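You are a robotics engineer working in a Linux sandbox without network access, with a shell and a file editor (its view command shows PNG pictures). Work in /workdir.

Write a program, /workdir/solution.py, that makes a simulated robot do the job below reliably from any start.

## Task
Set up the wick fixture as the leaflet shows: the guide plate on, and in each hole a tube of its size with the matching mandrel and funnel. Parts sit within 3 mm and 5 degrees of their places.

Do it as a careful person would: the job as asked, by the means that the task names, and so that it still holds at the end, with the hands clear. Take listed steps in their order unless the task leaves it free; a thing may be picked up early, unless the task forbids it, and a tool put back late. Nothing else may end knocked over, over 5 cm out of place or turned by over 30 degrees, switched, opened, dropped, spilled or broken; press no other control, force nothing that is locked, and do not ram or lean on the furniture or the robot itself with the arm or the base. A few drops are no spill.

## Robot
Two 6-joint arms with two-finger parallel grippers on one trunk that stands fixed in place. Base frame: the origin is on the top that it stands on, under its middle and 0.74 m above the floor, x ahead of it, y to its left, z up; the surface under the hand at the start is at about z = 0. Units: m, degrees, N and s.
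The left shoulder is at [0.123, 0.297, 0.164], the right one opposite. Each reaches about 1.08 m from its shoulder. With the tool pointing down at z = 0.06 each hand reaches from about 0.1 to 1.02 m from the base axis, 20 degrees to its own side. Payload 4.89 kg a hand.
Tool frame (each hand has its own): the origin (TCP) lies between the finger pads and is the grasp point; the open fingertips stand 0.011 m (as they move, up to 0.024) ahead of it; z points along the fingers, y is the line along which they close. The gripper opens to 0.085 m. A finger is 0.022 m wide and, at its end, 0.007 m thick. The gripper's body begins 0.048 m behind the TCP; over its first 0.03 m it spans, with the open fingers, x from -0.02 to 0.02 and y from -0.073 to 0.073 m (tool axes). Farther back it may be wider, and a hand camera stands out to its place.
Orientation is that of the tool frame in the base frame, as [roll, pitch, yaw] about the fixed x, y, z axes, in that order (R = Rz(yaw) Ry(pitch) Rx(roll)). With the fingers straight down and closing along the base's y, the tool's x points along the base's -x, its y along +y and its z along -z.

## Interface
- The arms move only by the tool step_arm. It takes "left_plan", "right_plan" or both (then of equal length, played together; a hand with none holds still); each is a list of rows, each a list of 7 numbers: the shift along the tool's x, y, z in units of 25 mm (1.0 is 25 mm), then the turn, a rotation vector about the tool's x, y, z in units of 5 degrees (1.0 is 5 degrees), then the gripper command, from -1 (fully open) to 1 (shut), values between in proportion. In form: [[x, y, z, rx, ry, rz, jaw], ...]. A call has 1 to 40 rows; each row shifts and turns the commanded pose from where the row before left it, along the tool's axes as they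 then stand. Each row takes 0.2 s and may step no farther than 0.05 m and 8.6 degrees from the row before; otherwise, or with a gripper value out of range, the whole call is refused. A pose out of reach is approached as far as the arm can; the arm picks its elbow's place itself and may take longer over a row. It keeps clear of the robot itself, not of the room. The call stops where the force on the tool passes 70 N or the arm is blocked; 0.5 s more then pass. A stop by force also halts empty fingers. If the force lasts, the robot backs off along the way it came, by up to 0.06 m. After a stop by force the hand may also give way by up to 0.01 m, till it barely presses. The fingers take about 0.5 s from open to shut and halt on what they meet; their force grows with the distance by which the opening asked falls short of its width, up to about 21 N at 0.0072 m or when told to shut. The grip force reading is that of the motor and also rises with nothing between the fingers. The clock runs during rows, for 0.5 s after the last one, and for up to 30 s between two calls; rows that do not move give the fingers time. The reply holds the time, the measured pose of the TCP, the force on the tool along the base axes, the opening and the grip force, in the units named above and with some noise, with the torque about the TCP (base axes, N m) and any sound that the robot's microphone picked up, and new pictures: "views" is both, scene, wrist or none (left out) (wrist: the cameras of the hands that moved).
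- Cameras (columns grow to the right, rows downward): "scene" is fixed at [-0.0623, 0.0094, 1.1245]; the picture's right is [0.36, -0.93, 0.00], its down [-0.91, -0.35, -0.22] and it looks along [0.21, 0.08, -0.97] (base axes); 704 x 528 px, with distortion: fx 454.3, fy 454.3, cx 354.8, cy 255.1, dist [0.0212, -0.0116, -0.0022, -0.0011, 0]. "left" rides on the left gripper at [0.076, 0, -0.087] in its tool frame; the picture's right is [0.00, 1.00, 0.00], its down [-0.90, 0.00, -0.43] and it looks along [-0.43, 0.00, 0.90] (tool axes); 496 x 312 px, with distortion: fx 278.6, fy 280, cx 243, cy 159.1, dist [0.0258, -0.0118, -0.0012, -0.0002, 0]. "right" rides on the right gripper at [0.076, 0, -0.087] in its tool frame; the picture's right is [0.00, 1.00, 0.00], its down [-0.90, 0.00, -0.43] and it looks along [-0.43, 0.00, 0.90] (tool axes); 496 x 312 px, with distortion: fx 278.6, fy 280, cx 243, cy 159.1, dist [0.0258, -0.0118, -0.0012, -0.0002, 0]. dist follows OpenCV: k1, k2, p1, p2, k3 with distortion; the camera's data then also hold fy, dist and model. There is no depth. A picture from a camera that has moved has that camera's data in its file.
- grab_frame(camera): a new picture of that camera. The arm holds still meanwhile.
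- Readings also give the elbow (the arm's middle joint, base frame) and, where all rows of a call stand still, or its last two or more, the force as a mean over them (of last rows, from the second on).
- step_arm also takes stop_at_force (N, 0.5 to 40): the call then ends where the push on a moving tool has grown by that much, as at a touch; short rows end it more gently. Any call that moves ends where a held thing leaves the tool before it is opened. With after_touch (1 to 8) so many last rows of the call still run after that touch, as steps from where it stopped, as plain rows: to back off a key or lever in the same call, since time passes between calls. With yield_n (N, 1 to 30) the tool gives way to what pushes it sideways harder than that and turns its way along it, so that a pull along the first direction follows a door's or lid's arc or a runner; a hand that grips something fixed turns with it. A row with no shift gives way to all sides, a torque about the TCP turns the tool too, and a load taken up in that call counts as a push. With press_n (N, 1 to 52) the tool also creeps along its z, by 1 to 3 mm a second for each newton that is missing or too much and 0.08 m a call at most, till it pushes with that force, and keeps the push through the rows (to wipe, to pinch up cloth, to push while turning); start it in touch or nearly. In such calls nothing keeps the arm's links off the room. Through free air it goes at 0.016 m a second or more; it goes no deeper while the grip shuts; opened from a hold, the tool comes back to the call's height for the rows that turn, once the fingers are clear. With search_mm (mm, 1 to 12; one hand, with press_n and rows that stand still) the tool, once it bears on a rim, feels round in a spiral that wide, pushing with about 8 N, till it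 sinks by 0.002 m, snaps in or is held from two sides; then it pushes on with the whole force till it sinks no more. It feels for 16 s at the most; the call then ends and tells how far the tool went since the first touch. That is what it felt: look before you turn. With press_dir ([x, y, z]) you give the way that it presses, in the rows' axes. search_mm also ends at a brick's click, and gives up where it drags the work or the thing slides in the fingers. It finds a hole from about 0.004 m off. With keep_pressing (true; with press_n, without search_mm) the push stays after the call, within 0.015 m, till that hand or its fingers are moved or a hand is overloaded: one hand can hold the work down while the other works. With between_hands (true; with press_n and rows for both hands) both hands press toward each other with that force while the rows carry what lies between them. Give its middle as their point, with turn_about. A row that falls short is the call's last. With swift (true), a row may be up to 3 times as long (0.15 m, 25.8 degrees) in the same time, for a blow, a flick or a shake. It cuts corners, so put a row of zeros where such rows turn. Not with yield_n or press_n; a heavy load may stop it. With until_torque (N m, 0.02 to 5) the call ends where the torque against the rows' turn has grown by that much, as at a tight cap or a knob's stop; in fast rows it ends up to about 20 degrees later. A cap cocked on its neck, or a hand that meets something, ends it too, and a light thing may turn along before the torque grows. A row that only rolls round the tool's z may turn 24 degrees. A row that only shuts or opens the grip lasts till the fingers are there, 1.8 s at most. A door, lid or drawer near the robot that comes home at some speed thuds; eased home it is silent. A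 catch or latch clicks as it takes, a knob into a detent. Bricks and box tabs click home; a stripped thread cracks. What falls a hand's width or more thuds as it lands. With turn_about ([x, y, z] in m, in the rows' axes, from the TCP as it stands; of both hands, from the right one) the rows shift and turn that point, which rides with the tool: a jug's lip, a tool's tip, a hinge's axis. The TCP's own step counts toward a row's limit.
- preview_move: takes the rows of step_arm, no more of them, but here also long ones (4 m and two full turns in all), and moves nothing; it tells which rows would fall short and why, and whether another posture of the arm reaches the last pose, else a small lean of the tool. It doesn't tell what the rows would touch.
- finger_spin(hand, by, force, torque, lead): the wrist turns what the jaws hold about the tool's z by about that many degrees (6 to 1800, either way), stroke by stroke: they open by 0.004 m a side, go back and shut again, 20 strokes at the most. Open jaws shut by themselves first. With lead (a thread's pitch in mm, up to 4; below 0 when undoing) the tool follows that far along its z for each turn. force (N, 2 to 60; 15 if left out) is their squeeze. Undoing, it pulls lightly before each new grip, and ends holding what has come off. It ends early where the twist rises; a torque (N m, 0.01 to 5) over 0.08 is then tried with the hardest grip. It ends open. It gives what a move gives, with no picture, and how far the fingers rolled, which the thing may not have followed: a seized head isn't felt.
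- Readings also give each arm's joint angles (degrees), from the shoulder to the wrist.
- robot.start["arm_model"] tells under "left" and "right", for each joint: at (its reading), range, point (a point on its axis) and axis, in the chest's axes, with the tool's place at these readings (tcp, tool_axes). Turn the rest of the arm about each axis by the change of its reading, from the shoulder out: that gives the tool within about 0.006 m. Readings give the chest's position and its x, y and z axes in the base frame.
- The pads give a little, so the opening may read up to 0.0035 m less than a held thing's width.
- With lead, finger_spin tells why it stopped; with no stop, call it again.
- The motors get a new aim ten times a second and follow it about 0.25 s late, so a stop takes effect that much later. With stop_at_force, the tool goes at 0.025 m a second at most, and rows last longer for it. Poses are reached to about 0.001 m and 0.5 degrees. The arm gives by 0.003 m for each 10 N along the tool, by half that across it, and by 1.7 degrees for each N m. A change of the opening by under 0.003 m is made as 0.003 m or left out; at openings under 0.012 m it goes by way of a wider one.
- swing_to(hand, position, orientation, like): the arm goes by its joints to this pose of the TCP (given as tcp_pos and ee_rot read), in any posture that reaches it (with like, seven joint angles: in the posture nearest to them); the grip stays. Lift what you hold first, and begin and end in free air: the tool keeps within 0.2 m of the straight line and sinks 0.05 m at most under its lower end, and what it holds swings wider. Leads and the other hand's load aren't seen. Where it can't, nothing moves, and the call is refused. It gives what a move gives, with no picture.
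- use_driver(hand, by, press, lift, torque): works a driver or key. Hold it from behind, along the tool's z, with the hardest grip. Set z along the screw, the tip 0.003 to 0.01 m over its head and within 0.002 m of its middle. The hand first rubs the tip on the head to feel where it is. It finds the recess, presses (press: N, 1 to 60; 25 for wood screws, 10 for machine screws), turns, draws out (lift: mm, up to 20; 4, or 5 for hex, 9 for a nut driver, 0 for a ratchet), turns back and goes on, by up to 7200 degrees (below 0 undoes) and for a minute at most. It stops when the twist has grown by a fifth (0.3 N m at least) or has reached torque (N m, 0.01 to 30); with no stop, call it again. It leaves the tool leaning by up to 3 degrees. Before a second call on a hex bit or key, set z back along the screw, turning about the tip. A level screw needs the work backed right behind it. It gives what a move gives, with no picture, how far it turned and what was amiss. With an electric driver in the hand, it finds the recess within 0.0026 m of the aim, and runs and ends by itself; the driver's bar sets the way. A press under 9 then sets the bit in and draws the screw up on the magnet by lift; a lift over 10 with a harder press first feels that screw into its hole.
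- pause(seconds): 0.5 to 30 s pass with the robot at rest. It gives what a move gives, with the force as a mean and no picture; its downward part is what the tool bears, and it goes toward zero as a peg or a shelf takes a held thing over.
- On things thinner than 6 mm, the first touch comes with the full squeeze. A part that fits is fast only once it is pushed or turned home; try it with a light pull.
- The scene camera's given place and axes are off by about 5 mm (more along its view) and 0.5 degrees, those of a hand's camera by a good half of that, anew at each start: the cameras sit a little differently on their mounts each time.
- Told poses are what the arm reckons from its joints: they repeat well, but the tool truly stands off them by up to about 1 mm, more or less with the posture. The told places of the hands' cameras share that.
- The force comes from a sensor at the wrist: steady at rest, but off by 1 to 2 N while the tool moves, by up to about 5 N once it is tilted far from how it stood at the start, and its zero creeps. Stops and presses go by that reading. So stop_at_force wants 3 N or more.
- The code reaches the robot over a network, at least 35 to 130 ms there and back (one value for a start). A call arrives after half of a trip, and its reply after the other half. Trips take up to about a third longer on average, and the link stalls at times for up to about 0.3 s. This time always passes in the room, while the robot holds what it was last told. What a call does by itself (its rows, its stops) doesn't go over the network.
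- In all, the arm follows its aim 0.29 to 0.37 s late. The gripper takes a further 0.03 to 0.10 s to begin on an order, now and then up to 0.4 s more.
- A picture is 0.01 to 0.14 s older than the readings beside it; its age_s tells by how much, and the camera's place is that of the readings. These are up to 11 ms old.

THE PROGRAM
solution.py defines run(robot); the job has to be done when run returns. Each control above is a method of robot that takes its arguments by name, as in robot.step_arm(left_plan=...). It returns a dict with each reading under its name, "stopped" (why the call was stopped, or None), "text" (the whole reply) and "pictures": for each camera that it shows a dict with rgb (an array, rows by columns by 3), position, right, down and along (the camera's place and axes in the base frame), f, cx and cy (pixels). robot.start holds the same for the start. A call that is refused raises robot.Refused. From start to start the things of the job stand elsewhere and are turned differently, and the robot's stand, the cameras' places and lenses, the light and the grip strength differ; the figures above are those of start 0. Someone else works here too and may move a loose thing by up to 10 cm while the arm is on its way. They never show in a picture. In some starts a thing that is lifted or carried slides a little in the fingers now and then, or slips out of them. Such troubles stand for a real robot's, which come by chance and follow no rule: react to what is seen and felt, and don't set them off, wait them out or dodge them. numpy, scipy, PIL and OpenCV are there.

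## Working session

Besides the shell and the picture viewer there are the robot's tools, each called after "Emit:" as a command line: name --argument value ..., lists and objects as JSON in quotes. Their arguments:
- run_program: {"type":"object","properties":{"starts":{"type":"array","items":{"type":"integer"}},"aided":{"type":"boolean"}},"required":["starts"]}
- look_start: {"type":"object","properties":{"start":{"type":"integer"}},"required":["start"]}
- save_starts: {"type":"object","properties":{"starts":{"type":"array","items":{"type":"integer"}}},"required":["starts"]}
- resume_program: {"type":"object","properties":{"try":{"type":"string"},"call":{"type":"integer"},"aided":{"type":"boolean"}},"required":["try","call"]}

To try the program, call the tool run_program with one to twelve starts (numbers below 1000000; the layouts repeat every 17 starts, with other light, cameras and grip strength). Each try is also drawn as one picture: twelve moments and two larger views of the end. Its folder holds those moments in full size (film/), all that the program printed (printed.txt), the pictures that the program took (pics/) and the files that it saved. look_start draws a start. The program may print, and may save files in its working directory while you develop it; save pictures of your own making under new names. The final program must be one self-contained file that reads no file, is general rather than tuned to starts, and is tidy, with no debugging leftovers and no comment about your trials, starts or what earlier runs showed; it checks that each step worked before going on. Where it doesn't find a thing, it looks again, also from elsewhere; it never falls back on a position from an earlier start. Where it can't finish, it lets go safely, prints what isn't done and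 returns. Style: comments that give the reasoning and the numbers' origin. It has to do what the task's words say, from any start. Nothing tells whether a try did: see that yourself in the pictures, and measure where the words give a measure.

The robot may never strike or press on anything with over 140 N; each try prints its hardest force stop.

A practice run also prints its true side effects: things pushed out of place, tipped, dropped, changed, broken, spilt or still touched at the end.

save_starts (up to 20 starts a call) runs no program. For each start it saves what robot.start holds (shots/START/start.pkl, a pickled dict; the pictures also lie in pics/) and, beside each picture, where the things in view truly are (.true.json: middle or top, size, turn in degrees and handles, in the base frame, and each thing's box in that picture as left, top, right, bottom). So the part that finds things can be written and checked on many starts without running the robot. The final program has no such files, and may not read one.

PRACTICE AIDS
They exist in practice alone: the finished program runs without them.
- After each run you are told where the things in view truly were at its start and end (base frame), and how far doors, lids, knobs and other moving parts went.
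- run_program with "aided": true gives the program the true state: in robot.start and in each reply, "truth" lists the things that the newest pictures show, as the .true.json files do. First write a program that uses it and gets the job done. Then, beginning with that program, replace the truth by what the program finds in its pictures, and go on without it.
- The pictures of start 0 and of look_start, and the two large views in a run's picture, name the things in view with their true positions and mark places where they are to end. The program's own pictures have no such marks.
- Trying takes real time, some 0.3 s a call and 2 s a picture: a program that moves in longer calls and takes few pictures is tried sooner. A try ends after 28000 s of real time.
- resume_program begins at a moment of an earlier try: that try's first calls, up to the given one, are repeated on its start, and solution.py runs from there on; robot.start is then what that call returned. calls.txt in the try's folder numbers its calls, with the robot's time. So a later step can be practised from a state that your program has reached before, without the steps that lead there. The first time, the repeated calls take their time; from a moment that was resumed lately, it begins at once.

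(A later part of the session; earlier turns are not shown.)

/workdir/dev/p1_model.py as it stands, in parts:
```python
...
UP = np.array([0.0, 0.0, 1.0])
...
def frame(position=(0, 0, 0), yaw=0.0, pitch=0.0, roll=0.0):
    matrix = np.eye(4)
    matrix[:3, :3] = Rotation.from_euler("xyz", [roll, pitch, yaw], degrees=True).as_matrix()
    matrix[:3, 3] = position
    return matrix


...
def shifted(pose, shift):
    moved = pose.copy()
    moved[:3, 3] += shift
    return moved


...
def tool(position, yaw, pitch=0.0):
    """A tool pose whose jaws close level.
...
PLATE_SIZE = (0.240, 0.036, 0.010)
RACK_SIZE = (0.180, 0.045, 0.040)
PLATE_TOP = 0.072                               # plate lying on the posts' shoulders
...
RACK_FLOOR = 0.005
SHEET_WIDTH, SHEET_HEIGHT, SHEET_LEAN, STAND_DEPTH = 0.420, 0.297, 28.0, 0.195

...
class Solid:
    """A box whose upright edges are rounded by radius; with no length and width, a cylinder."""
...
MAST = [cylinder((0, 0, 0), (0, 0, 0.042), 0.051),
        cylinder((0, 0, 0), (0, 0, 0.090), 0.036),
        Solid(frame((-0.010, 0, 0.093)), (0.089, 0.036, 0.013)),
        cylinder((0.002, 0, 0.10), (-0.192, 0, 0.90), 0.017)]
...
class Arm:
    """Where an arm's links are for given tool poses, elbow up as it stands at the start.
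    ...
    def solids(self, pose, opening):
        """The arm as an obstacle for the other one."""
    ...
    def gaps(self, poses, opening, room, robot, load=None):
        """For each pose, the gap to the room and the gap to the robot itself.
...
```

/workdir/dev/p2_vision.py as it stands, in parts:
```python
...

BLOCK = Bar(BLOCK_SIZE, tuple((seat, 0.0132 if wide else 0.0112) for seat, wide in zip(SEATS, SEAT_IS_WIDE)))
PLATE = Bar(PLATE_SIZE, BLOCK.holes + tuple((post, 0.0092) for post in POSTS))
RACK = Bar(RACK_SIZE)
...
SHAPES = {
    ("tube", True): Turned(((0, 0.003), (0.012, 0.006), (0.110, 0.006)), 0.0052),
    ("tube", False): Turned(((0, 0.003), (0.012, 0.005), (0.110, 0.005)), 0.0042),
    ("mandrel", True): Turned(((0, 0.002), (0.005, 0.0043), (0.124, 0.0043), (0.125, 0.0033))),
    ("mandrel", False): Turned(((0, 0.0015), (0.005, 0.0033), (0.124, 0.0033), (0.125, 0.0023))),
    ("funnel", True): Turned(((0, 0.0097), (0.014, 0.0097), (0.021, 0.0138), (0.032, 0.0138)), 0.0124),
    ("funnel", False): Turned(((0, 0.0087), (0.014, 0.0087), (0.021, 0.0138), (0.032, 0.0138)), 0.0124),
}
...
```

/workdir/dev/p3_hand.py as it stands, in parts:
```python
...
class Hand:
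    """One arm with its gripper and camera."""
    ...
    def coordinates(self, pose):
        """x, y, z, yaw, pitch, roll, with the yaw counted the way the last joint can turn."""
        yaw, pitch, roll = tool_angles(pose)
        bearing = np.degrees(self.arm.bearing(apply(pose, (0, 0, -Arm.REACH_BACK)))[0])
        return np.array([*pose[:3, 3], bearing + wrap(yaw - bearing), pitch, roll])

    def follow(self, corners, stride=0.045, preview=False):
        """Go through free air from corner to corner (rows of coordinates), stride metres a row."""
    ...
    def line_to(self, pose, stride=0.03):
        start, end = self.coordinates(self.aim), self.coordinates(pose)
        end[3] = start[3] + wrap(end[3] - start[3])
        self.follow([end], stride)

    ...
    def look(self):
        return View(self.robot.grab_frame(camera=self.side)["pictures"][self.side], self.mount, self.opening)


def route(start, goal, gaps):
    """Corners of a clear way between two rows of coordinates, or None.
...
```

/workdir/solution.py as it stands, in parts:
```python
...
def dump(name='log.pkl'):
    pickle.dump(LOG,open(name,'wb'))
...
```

```bash
cd /workdir/dev; cat ex3.py; cat t1.py; cat draw.py; cat mont.py; cat layouts.py; cat feas.py; ls /workdir /workdir/runs /workdir/shots/0; python -c "
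import json;print(json.dumps(json.load(open('/workdir/shots/0/pics/000_scene.true.json')),indent=0)[:3500])"
```

```text
def short(rep):
    return ' | '.join(l for l in rep['text'].split('\n') if not any(k in l for k in ['_tcp_pos','_ee_rot','wrist_','gripper_w','finger_f','joint','elbow','chest']))
def run(robot):
    L=Arm(robot,'left'); Rr=Arm(robot,'right')
    rng=np.random.default_rng(0)
    def st(t,a): print(t,np.round(a.p*1000,1),a.rep[a.side+'_ee_rot'],a.f,a.rep[a.side+'_wrist_torque'],a.w,a.rep[a.side+'_finger_force'],short(a.rep))
    def tr(name):
        rep=robot.grab_frame(camera='scene'); print('   ',[(t['centre'],t['tilt']) for t in truth(rep,name)])
    def go(a,p,R=None,**kw):
        a.go(p,R,**kw)
    pc=L.p.copy(); Rc=L.R.copy(); out=[]
    for k in range(14):
        t=np.array([0.3,0.1,0.3])+rng.normal(size=3)*0.003
        L.play(L.rows(t,Rc,p0=pc,R0=Rc)); pc=t; out.append(np.round((L.p-pc)*1000,1).tolist())
    print(out)
    F=np.array([0.29,-0.03,0])
    R=down(127-180)
    go(L,[0.154,0.123,0.15],R); L.grip(0.056); L.look('pre')
    go(L,[0.154,0.123,0.026],R); st('down',L); L.look('down')
    L.grip(0); st('grip',L); L.look('grip')
    go(L,[0.154,0.123,0.14],R); L.take(robot.pause(seconds=0.5)); st('lift',L); L.look('lift'); tr('guide plate')
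    R=down(-90)
    go(L,F+[0,0,0.14],R); go(L,F+[0,0,0.115],R); st('over',L); L.look('over'); tr('guide plate')
    L.go(F+[0,0,0.08],R,stop_at_force=6); st('set',L); L.look('set'); tr('guide plate')
    L.grip(0.056); go(L,F+[0,0,0.2],R); L.look('after'); tr('guide plate')
    R=down(0)
    for y,h,name in [(0.227,0.0675,'wide copper tube'),(0.182,0.0225,'narrow copper tube')]:
        go(L,[0.35,y,0.2],R); L.grip(0.03); go(L,[0.35,y,0.15],R); L.look('pre')
        go(L,[0.35,y,0.112],R); L.look('down'); L.grip(0); st('grip',L); L.look('grip')
        go(L,[0.35,y,0.21],R); L.take(robot.pause(seconds=0.5)); st('lift',L); L.look('lift')
        go(L,F+[0,h,0.24],R); go(L,F+[0,h,0.181],R); st('over',L); L.look('over')
        L.go(F+[0,h,0.10],R,stop_at_force=4); st('set',L); L.look('set'); tr(name)
        for k in range(2):
            if L.p[2]>0.125:
                L.play([[0,0,0,0,0,0,1]]*2,press_n=6,search_mm=3); st('search',L); tr(name)
        L.grip(0.03); go(L,F+[0,h,0.2],R); L.look('after'); tr(name)
    go(L,[0.35,0.35,0.3],R)
    L=Rr
    for y,h,name in [(-0.243,0.0675,'thick mandrel'),(-0.334,0.0225,'thin mandrel')]:
        go(L,[0.35,y,0.3],R); L.grip(0.03); go(L,[0.35,y,0.165],R); L.look('pre')
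        go(L,[0.35,y,0.127],R); L.look('down'); L.grip(0); st('grip',L); L.look('grip')
        go(L,[0.35,y,0.27],R); L.take(robot.pause(seconds=0.5)); st('lift',L); L.look('lift')
        go(L,F+[0,h,0.27],R); go(L,F+[0,h,0.247],R); st('over',L); L.look('over')
        L.go(F+[0,h,0.15],R,stop_at_force=4); st('set',L); L.look('set'); tr(name)
        if L.p[2]>0.2:
            L.play([[0,0,0,0,0,0,1]]*2,press_n=4,search_mm=3); st('search',L); tr(name)
        L.grip(0.03); go(L,F+[0,h,0.3],R); L.look('after'); tr(name)
    R=down(90)
    for (x,y),h,name in [((0.153,-0.105),0.0675,'wide funnel'),((0.279,-0.247),0.0225,'narrow funnel')]:
        go(L,[x,y,0.25],R); L.grip(0.05); go(L,[x,y,0.08],R); L.look('pre')
        go(L,[x,y,0.04],R); L.look('down'); L.grip(0); st('grip',L); L.look('grip')
        go(L,[x,y,0.21],R); L.take(robot.pause(seconds=0.5)); st('lift',L); L.look('lift')
        go(L,F+[0,h,0.21],R); go(L,F+[0,h,0.18],R); st('over',L); L.look('over')
        L.go(F+[0,h,0.135],R,stop_at_force=4); st('set',L); L.look('set'); tr(name)
        if L.p[2]>0.153:
            L.play([[0,0,0,0,0,0,1]]*2,press_n=4,search_mm=3); st('search',L); tr(name)
        L.grip(0.05); go(L,F+[0,h,0.25],R); L.look('after'); tr(name)
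    go(L,F+[0,0,0.25],down(0)); go(L,F+[-0.06,0,0.18],down(0,-35)); L.look('end')
    dump()
for f in ['p1_model.py','p2_vision.py','draw.py']: exec(open(f).read())
import pickle,time
from mont import mont
L=pickle.load(open('../runs/004_start1/log.pkl','rb')); st=pickle.load(open('../shots/1/start.pkl','rb'))
def mk(st,s):
    r,p,y=st[s+'_ee_rot']; return Mount(inverse(frame(st[s+'_tcp_pos'],y,p,r))@camera_frame(st['pictures'][s]))
M={s:mk(st,s) for s in ['left','right']}; print(show(M['left'].told),show(M['right'].told))
V=[View(l[2]['pictures'][l[1]],M[l[1]],l[3][l[1]+'_gripper_width']) for l in L]
t=time.time(); blk,s=calibrate([V[i] for i in [0,1,2,3,4,8,9,10]],frame((0.343,-0.033,0.03),91)); print(show(blk),s,show(M['left'].fix),time.time()-t)
def tune(views,make,pose,vals,spread,pspread):
    # joint fit of pose and shape numbers by coordinate search on the residual
    vals=np.array(vals,float)
    for it in range(4):
        sh=make(vals); pose,s=fit(views,sh,pose,pspread)
        rows=[];rhs=[];W=[]
        for v in views:
            P=inverse(v.camera)@pose; eye=inverse(P)[:3,3]; e=sh.edges(eye); px,_,m,n=v.trace(P,e)
            off,c=v.find_edges(px[m],n[m],1.5); J=[]
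            for k in range(len(vals)):
                d=vals.copy(); d[k]+=1e-6; e2=make(d).edges(eye)
                J.append(((v.trace(P,e2)[0]-px)*n).sum(1)[m]/1e-6 if len(e2)==len(e) else np.zeros(m.sum()))
            rows.append(np.array(J).T); rhs.append(off); W.append(c**2/(1+(off/0.8)**2)**2)
        J=np.vstack(rows);r=np.concatenate(rhs);w=np.concatenate(W)
        vals+=np.linalg.solve(J.T*w@J+np.eye(len(vals))/spread**2,J.T*w@r)
    print(np.round(vals*1000,2),show(pose),round(s,2)); return make(vals),pose
hs=lambda a,b:tuple((s,a if w else b) for s,w in zip(SEATS,SEAT_IS_WIDE))
tune([V[i] for i in [0,1,2,3,4,8,9,10]],lambda v:Bar(tuple(v[:3]),hs(v[3],v[4])),blk,[.24,.06,.03,.0132,.0112],0.002,[3,3,3,0,0,1])
pl,_=best_match([V[16],V[17]],PLATE,around(frame((.173,.247,.01),133),x=(.008,.001),y=(.008,.001)))
PL,pl=tune([V[16],V[17]],lambda v:Bar(tuple(v[:3]),hs(v[3],v[4])+tuple((p,v[5]) for p in POSTS)),pl,[.24,.036,.01,.0132,.0112,.009],0.002,[3,3,3,0,0,1])
RK,rk=tune([V[12],V[13],V[14]],lambda v:Bar(tuple(v[:3])),frame((.4,.25,.04),90),RACK_SIZE,0.002,[3,3,3,0,0,1])
FU,fu=tune([V[i] for i in [3,8,9,10]],lambda v:Turned(((0,v[0]),(v[1],v[0]),(v[2],v[3]),(v[4],v[3])),v[5]),frame((.256,.042,0)),[.0097,.014,.021,.0138,.032,.0124],0.002,[3,3,1,0,0,0])
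TU,tu=tune([V[i] for i in [12,13,14]],lambda v:Turned(((0,.003),(.012,v[0]),(v[1],v[0])),v[2],.037),frame((.4,.272,.005)),[.006,.11,.0052],0.002,[3,3,0,2,2,0])
TN,tn=tune([V[i] for i in [12,13,14]],lambda v:Turned(((0,.003),(.012,v[0]),(v[1],v[0])),v[2],.037),frame((.4,.182,.005)),[.005,.11,.0042],0.002,[3,3,0,2,2,0])
lf=frame((.573,.029,0),4)@frame((-0.0965,0,0)); print(show(lf))
lf2,s=fit([V[i] for i in [0,4,5,6,7,8,12,14]],SHEET,lf,[10,10,10,0,3,3],reaches=(12,9,6,4,3,2)); print(show(lf2),s)
G=(0,255,0)
mont([overlay(V[1],[(BLOCK,blk,G)],2),overlay(V[17],[(PL,pl,G)],2),overlay(V[13],[(RK,rk,G),(TU,tu,G),(TN,tn,G),(SHEET,lf2,G)],2),overlay(V[10],[(FU,fu,G),(BLOCK,blk,G),(SHEET,lf2,G)],2)],2,'../tmp/m.png')
def overlay(view, items, scale=3, crop=None, flip=True):
    """items: (shape, pose_in_base, colour)"""
    im=cv2.resize(np.ascontiguousarray(np.clip(255*(view.image/255)**0.7,0,255).astype(np.uint8)[:,:,::-1]),None,fx=scale,fy=scale,interpolation=cv2.INTER_CUBIC)
    allp=[]
    for shape,pose,col in items:
        P=inverse(view.camera)@pose; e=shape.edges(inverse(P)[:3,3]); px,_,sh,n=view.trace(P,e)
        for p in px[sh]:
            q=(p+0.5)*scale-0.5; cv2.circle(im,(int(round(q[0]*4)),int(round(q[1]*4))),3,col,-1,cv2.LINE_AA,2)
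        allp.append(px[sh])
    if crop is not None and len(np.vstack(allp)):
        a=np.vstack(allp); lo=np.maximum(a.min(0)-crop,0).astype(int)*scale; hi=(a.max(0)+crop).astype(int)*scale; im=im[lo[1]:hi[1],lo[0]:hi[0]]
    return np.ascontiguousarray(im[::-1,::-1]) if flip else im
def show(P): return str(np.round(P[:3,3]*1000,2).tolist())+' ypr '+str(np.round(Rotation.from_matrix(P[:3,:3]).as_euler('xyz',degrees=True)[::-1],2).tolist())
import sys,pickle,cv2,numpy as np
def mont(ims,cols,out,scale=1):
    ims=[cv2.resize(i,None,fx=scale,fy=scale,interpolation=cv2.INTER_CUBIC) if scale!=1 else i for i in ims]
    h=max(i.shape[0] for i in ims); w=max(i.shape[1] for i in ims)
    ims=[cv2.copyMakeBorder(i,0,h-i.shape[0],0,w-i.shape[1],cv2.BORDER_CONSTANT) for i in ims]
    while len(ims)%cols: ims.append(np.zeros_like(ims[0]))
    cv2.imwrite(out,np.vstack([np.hstack(ims[i:i+cols]) for i in range(0,len(ims),cols)]))
if __name__=='__main__':
    L=pickle.load(open(sys.argv[1],'rb')); idx=eval(sys.argv[2]); cols=int(sys.argv[3]); sc=float(sys.argv[4])
    ims=[]
    for i in idx:
        tag,side,rep=L[i][:3]
        im=np.ascontiguousarray(rep['pictures'][side]['rgb'][::-1,::-1,::-1] if side!='scene' else rep['pictures'][side]['rgb'][:,:,::-1])
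        im=cv2.resize(im,None,fx=sc,fy=sc,interpolation=cv2.INTER_CUBIC)
        cv2.putText(im,f'{i} {tag}',(5,20),0,0.6,(0,255,255),2); ims.append(im)
    mont(ims,cols,'/workdir/tmp/m.png')
import json,numpy as np
def layout(i,root='/workdir/shots'):
    th={}
    for c in ['scene','left','right']:
        for t in json.load(open(f'{root}/{i}/pics/000_{c}.true.json'))['things']: th[(t['name'],tuple(t['centre']))]=t
    T=list(th.values()); tubes=[t['centre'] for t in T if 'tube' in t['name']]
    X0=np.mean([t[0] for t in tubes]); Yc=round(np.mean([t[1] for t in tubes])-0.28,2)
    pl=[t for t in T if t['name']=='guide plate'][0]; lf=[t for t in T if t['name']=='wick leaflet'][0]
    return dict(X0=X0,Yc=Yc,plate=(pl['centre'][:2],pl['yaw']),leaf=(lf['centre'][:2],lf['yaw']),funnels=[(t['centre'][:2],'wide' in t['name']) for t in T if 'funnel' in t['name']])
exec(open('p1_model.py').read())
from layouts import layout
arms={'L':Arm((0.06,0.42)),'R':Arm((0.06,-0.42))}
park={'L':tool((0.35,0.62,0.35),0),'R':tool((0.35,-0.62,0.35),0)}
def best(cands,opening,room,approach=0.04):
    out={}
    for s,a in arms.items():
        o='R' if s=='L' else 'L'
        P=np.array([c[1] for c in cands]); rob=MAST+arms[o].solids(park[o],0.085)
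        g=np.minimum(*a.gaps(P,opening,room,rob)); Q=P.copy(); Q[:,2,3]+=approach
        g=np.minimum(g,np.minimum(*a.gaps(Q,opening,room,rob)))
        sc=np.minimum(g,0.012)*1000-np.array([c[2] for c in cands]); sc[g<0.003]=-99; j=sc.argmax()
        out[s]=(cands[j][0],round(g[j]*1000)) if sc[j]>-99 else None
    return out
for i in range(17):
    l=layout(i); X0,Yc=l['X0'],l['Yc']
    blk=frame((X0-0.06,Yc,0.03),90); lf=frame((*l['leaf'][0],0),l['leaf'][1]+90)@frame((-0.0965,0,0))
    room=[bar_solid(blk,BLOCK_SIZE)]+[bar_solid(frame((X0,Yc+d,0.04),90),RACK_SIZE) for d in (-.28,.28)]
    room+=[cylinder((X0-.06,Yc+d,0),(X0-.06,Yc+d,0.086),0.007) for d in POSTS]
    room+=[Solid(lf@frame(pitch=SHEET_LEAN)@frame((0.005,0,0.15)),(0.006,0.21,0.15)),Solid(lf@frame((0.1,0,0.002)),(0.1,0.21,0.003))]
    rods=[cylinder((X0,Yc+d+s,0),(X0,Yc+d+s,h),0.006) for d,h in ((-.28,.13),(.28,.115)) for s in SEATS]
    fun=[cylinder((*f[0],0),(*f[0],0.032),0.014) for f in l['funnels']]
    (px,py),yaw=l['plate']; pl=frame((px,py,0.01),yaw)
    c=[((f,p,o),tool(apply(pl,(o,0,0))+[0,0,-0.002],yaw+f,p)@frame((0,0,-0.016)),abs(p)*0.1+abs(o)*200) for f in (0,180) for p in (0,-15,15,-25,30,45,55) for o in (0,-0.02,0.02,-0.06,0.06,-0.1,0.1)]
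    print(i,'plate',best(c,0.05,room+rods+fun))
    for k,r in enumerate(rods):
        top=apply(r.pose,(0,0,r.half[2]))
        c=[((y,p),tool(top-[0,0,0.016],y,p)@frame((0,0,-0.012)),abs(p)*0.1+abs(y)*0.01) for y in range(-180,180,15) for p in (0,-15,15,-30,30,45)]
        b=best(c,0.026,room+rods[:k]+rods[k+1:]+fun); s='R' if k<4 else 'L'
        if b[s] is None or b[s][0][1]!=0 or b[s][1]<8: print('    rod',k,b)
    full=[cylinder((X0-.06,Yc+s,0),(X0-.06,Yc+s,0.146),0.014) for s in SEATS]
    for k,f in enumerate(l['funnels']):
        c=[((y,p),tool((*f[0],0.026),y,p)@frame((0,0,-0.014)),abs(p)*0.1+abs(y)*0.01) for y in range(-180,180,15) for p in (0,-15,15,-25,30,45,55)]
        b=best(c,0.045,room+full+fun[:k]+fun[k+1:])
        if not any(v and v[0][1]==0 and v[1]>=8 for v in b.values()): print('    funnel',f,b)
/workdir:
dev
pics
runs
shots
solution.py
start0
tmp

/workdir/runs:
002_start13
003_start1
004_start1
005_start1
006_start15
007_start5
008_start15

/workdir/shots/0:
pics
start.pkl
{
"time_s": 0.0,
"things": [
{
"name": "guide plate",
"centre": [
0.229,
0.441,
0.005
],
"size": [
0.24,
0.036,
0.01
],
"yaw": 104.0,
"tilt": 0,
"foot_top_z": [
0.0,
0.01
],
"box": [
193,
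181,
287,
205
]
},
{
"name": "wide copper tube",
"centre": [
0.4,
0.472,
0.06
],
"size": [
0.012,
0.012,
0.11
],
"yaw": -90.0,
"tilt": 0,
"foot_top_z": [
0.005,
0.115
],
"box": [
244,
111,
256,
130
]
},
{
"name": "thick mandrel",
"centre": [
0.4,
-0.043,
0.068
],
"size": [
0.009,
0.009,
0.125
],
"yaw": -90.0,
"tilt": 0,
"foot_top_z": [
0.005,
0.13
],
"box": [
436,
181,
447,
197
]
},
{
"name": "wide funnel",
"centre": [
0.26,
0.162,
0.016
],
"size": [
0.028,
0.027,
0.032
],
"yaw": 50.0,
"tilt": 0,
"foot_top_z": [
0.0,
0.032
],
"box": [
338,
213,
349,
225
]
},
{
"name": "narrow copper tube",
"centre": [
0.4,
0.517,
0.06
],
"size": [
0.01,
0.01,
0.11
],
"yaw": -90.0,
"tilt": 0,
"foot_top_z": [
0.005,
0.115
],
"box": [
228,
105,
240,
124
]
},
{
"name": "thin mandrel",
"centre": [
0.4,
-0.134,
0.068
],
"size": [
0.007,
0.007,
0.125
],
"yaw": -90.0,
"tilt": 1,
"foot_top_z": [
0.005,
0.13
],
"box": [
470,
195,
483,
210
]
},
{
"name": "narrow funnel",
"centre": [
0.247,
0.22,
0.016
],
"size": [
0.028,
0.027,
0.032
],
"yaw": 139.0,
"tilt": 0,
"foot_top_z": [
0.0,
0.032
],
"box": [
315,
209,
326,
222
]
},
{
"name": "narrow copper tube",
"centre": [
0.4,
0.382,
0.06
],
"size": [
0.01,
0.01,
0.11
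],
"yaw": -90.0,
"tilt": 0,
"foot_top_z": [
0.005,
0.115
],
"box": [
279,
124,
287,
142
]
},
{
"name": "thin mandrel",
"centre": [
0.401,
-0.179,
0.068
],
"size": [
0.007,
0.007,
0.125
],
"yaw": -90.0,
"tilt": 2,
"foot_top_z": [
0.005,
0.13
],
"box": [
487,
200,
502,
216
]
},
{
"name": "narrow funnel",
"centre": [
0.091,
-0.213,
0.016
],
"size": [
0.028,
0.027,
0.032
],
"yaw": 26.0,
"tilt": 0,
"foot_top_z": [
0.0,
0.032
],
"box": [
456,
329,
468,
341
]
},
{
"name": "wide copper tube",
"centre": [
0.4,
0.427,
0.06
],
"size": [
0.012,
0.012,
0.11
],
"yaw": -90.0,
"tilt": 0,
"foot_top_z": [
0.005,
0.115
],
"box": [
261,
117,
272,
136
]
},
{
"name": "thick mandrel",
"centre": [
0.4,
-0.088,
0.068
],
"size": [
0.009,
0.009,
0.125
],
"yaw": -90.0,
"tilt": 0,
"foot_top_z": [
0.005,
0.13
],
"box": [
452,
187,
465,
204
]
},
{
"name": "wide funnel",
"centre": [
0.326,
-0.076,
0.016
],
"size": [
0.028,
0.027,
0.032
],
"yaw": 112.0,
"tilt": 0,
"foot_top_z": [
0.0,
0.032
],
"box": [
434,
222,
446,
234
]
},
{
"name": "wick leaflet",
"centre": [
0.567,
0.169,
0.133
],
"size": [
0.42,
0.193,
0.265
],
"yaw": -83.0,
"tilt": 0,
"foot_top_z": [
0.0,
0.265
],
"box": [
298,
15,
490,
169
]
}
]
}
```

View /workdir/start0/pics/000_scene.png

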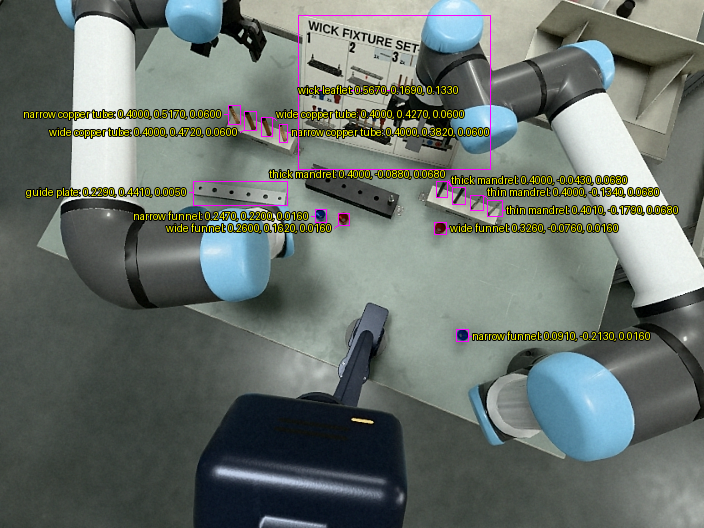

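```bash
cd /workdir/dev; df -h /workdir /tmp | cat; du -sh /workdir/runs/*
python - <<'E'
import re
s=open('p1_model.py').read()
s=s.replace("RACK_SIZE = (0.180, 0.045, 0.040)","RACK_SIZE = (0.180, 0.044, 0.040)")
s=s.replace("0.420, 0.297, 28.0, 0.195","0.420, 0.297, 29.0, 0.195")
open('p1_model.py','w').write(s)
s=open('p2_vision.py').read()
s=s.replace("0.0132 if wide else 0.0112","0.0129 if wide else 0.0109").replace("(post, 0.0092)","(post, 0.0087)")
s=s.replace("(0.110, 0.006)), 0.0052)","(0.110, 0.006)), 0.0053)").replace("(0.110, 0.005)), 0.0042)","(0.110, 0.005)), 0.0043)")
s=s.replace("((0, 0.0097), (0.014, 0.0097), (0.021, 0.0138), (0.032, 0.0138)), 0.0124","((0, 0.0099), (0.014, 0.0099), (0.022, 0.014), (0.032, 0.014)), 0.0126")
s=s.replace("((0, 0.0087), (0.014, 0.0087), (0.021, 0.0138), (0.032, 0.0138)), 0.0124","((0, 0.0089), (0.014, 0.0089), (0.022, 0.014), (0.032, 0.014)), 0.0126")
open('p2_vision.py','w').write(s)
E
cat > devlog.py <<'E'


# ======================= development wrapper (not part of the final program) =======================
import pickle as _pickle, time as _time, traceback as _traceback, builtins as _builtins
_LOG = []
_real_run = run
def _pack(reply):
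    if not isinstance(reply, dict): return reply
    out = dict(reply)
    if out.get("pictures"):
        out["pictures"] = {c: {**p, "rgb": cv2.imencode(".png", np.ascontiguousarray(p["rgb"]))[1].tobytes()} for c, p in out["pictures"].items()}
    return out
class _Logged:
    def __init__(self, robot):
        self._robot = robot; self.start = robot.start; self.Refused = robot.Refused; self.t = 0.0; self.pics = 0
        _LOG.append(("start", {}, _pack(robot.start)))
    def __getattr__(self, name):
        def call(**kw):
            try:
                reply = getattr(self._robot, name)(**kw)
            except self._robot.Refused as e:
                _LOG.append((name, kw, {"refused": str(e)})); dbg("REFUSED", name, e); raise
            _LOG.append((name, kw, _pack(reply))); self.t = reply.get("time_s", self.t)
            return reply
        return call
_R = [None]
def dbg(*a):
    print(f"[{len(_LOG) - 1} t{_R[0].t:.0f}]", *[_fmt(x) for x in a])
def _fmt(x):
    if isinstance(x, np.ndarray) and x.shape == (4, 4):
        return str(np.round(x[:3, 3] * 1000, 1).tolist()).replace(" ", "") + str(np.round(Rotation.from_matrix(x[:3, :3]).as_euler("xyz", degrees=True)[::-1], 1).tolist()).replace(" ", "")
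    if isinstance(x, np.ndarray): return str(np.round(x.astype(float), 4).tolist()).replace(" ", "")
    if isinstance(x, (float, np.floating)): return f"{x:.4g}"
    return x
def run(robot):
    _R[0] = _Logged(robot); t0 = _time.process_time()
    try:
        _real_run(_R[0])
    except Exception:
        print("CRASH", _traceback.format_exc())
    finally:
        _pickle.dump(_LOG, open("log.pkl", "wb"))
        print("calls", len(_LOG), "pics", sum(l[0] == "grab_frame" for l in _LOG), "sim", _R[0].t, "cpu", round(_time.process_time() - t0))
E
cat > ex6.py <<'E'

def run(robot):
    hands = {s: Hand(robot, s) for s in ("left", "right")}
    slab = [Solid(frame((0.8, 0, 0.135)), (0.5, 1.0, 0.135)), Solid(frame((0.3, 0, 0.075)), (0.15, 1.0, 0.075))]
    def go(h, c):
        o = hands["left" if h.side == "right" else "right"]
        rob = MAST + o.arm.solids(o.pose, o.opening)
        way = route(h.coordinates(h.aim), h.coordinates(tool(c[:3], *c[3:])), lambda p: h.arm.gaps(p, h.opening, slab[:1], rob))
        dbg(h.side, c, None if way is None else len(way))
        h.follow(way)
    for h in hands.values():
        h.line_to(shifted(h.aim, UP * max(0.36 - h.aim[2, 3], 0.001)))
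    order = sorted(hands.values(), key=lambda h: -h.aim[1, 3] * h.arm.inward)
    go(order[0], (0.35, 0.62 * order[0].arm.inward, 0.36, 0, 0))
    for h in order[::-1]:
        s = h.arm.inward
        for x, y, yaw, p in [(0.30, 0.08, 0, -5), (0.32, 0.16, 0, 35), (0.52, 0.16, 0, 15), (0.52, 0.48, 0, 20), (0.38, 0.52, 0, 35)]:
            go(h, (x, s * y, 0.36, yaw * s, p)); h.look()
        go(h, (0.35, 0.62 * s, 0.36, 0, 0))
E
cat p1_model.py p2_vision.py p3_hand.py ex6.py devlog.py > ../solution.py
python - <<'E'
exec(open('/workdir/dev/p1_model.py').read())
import pickle
a=Arm((0.06,0.42))
for x, y, yaw, p in [(0.30, 0.08, 0, -5), (0.32, 0.16, 0, 35), (0.52, 0.16, 0, 15), (0.52, 0.48, 0, 20), (0.38, 0.52, 0, 35),(0.35,0.62,0,0)]:
    print(a.gaps(tool((x,y,0.36),yaw,p)[None],0.085,[],MAST))
for i in range(17):
    st=pickle.load(open(f'/workdir/shots/{i}/start.pkl','rb')); print(i,st['left_tcp_pos'],st['left_ee_rot'],st['right_tcp_pos'],st['right_ee_rot'],st['arm_model']['left']['point'][0])
E
```

```text
Filesystem      Size  Used Avail Use% Mounted on
/dev/vda        252G  1.5G   80G   2% /
/dev/vda        252G  1.5G   80G   2% /
880K	/workdir/runs/002_start13
4.9M	/workdir/runs/003_start1
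21M	/workdir/runs/004_start1
9.8M	/workdir/runs/005_start1
49M	/workdir/runs/006_start15
9.0M	/workdir/runs/007_start5
15M	/workdir/runs/008_start15
(array([0.36041464]), array([0.2036861]))
(array([0.35816048]), array([0.17782622]))
(array([0.35940975]), array([0.17535644]))
(array([0.35899786]), array([0.18374595]))
(array([0.35816048]), array([0.1968222]))
(array([0.361]), array([0.2014642]))
0 [0.4281, 0.4579, 0.327] [-180.0, 0.0, -180.0] [0.3864, 0.0424, 0.339] [-180.0, 0.0, 180.0] [0.06, 0.42, 0.0]
1 [0.3885, 0.0057, 0.3677] [-180.0, -0.1, 180.0] [0.5678, -0.4522, 0.2939] [180.0, 0.1, 179.9] [0.06, 0.42, 0.0]
2 [0.4619, 0.1086, 0.37] [-179.9, 0.0, 179.8] [0.6354, -0.491, 0.2863] [179.9, 0.0, -180.0] [0.06, 0.42, 0.0]
3 [0.3844, -0.0512, 0.3609] [179.9, 0.0, 179.9] [0.4846, -0.5543, 0.3145] [180.0, 0.1, -180.0] [0.06, 0.42, 0.0]
4 [0.531, 0.1812, 0.3131] [180.0, 0.0, -180.0] [0.5697, -0.2277, 0.3571] [180.0, -0.1, 179.9] [0.06, 0.42, 0.0]
5 [0.4738, -0.028, 0.2786] [180.0, 0.0, 179.9] [0.4423, -0.4, 0.369] [-179.8, 0.1, 180.0] [0.06, 0.42, 0.0]
6 [0.5568, 0.0687, 0.2911] [-180.0, 0.0, -180.0] [0.5925, -0.4887, 0.3662] [180.0, 0.0, 180.0] [0.06, 0.42, 0.0]
7 [0.6532, 0.0685, 0.2746] [-180.0, 0.0, -180.0] [0.5871, -0.4998, 0.335] [180.0, 0.0, 180.0] [0.06, 0.42, 0.0]
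8 [0.537, 0.3097, 0.3731] [180.0, 0.0, -180.0] [0.6047, -0.2009, 0.2894] [179.9, -0.1, -180.0] [0.06, 0.42, 0.0]
9 [0.5556, 0.0784, 0.3141] [180.0, 0.0, 179.9] [0.5152, -0.5139, 0.3413] [180.0, 0.0, 180.0] [0.06, 0.42, 0.0]
10 [0.4936, 0.4871, 0.3282] [-179.8, -0.3, 179.7] [0.5583, -0.0547, 0.3532] [180.0, 0.0, 180.0] [0.06, 0.42, 0.0]
11 [0.5575, 0.0655, 0.376] [-180.0, 0.0, -180.0] [0.4816, -0.5461, 0.3233] [-180.0, 0.1, 180.0] [0.06, 0.42, 0.0]
12 [0.6411, 0.0944, 0.2769] [-180.0, -0.1, -179.7] [0.4523, -0.4224, 0.3365] [-180.0, 0.0, 180.0] [0.06, 0.42, 0.0]
13 [0.5384, 0.1584, 0.309] [179.9, 0.2, -179.9] [0.5124, -0.2284, 0.2906] [180.0, 0.0, 180.0] [0.06, 0.42, 0.0]
14 [0.5447, 0.1348, 0.3509] [180.0, 0.0, 180.0] [0.5804, -0.243, 0.3087] [180.0, 0.0, -180.0] [0.06, 0.42, 0.0]
15 [0.3872, -0.0348, 0.361] [180.0, 0.0, -180.0] [0.4699, -0.5969, 0.3171] [-179.9, 0.0, -180.0] [0.06, 0.42, 0.0]
16 [0.5276, 0.1912, 0.33] [-180.0, 0.0, 180.0] [0.5522, -0.255, 0.3061] [-180.0, 0.0, 180.0] [0.06, 0.42, 0.0]
```

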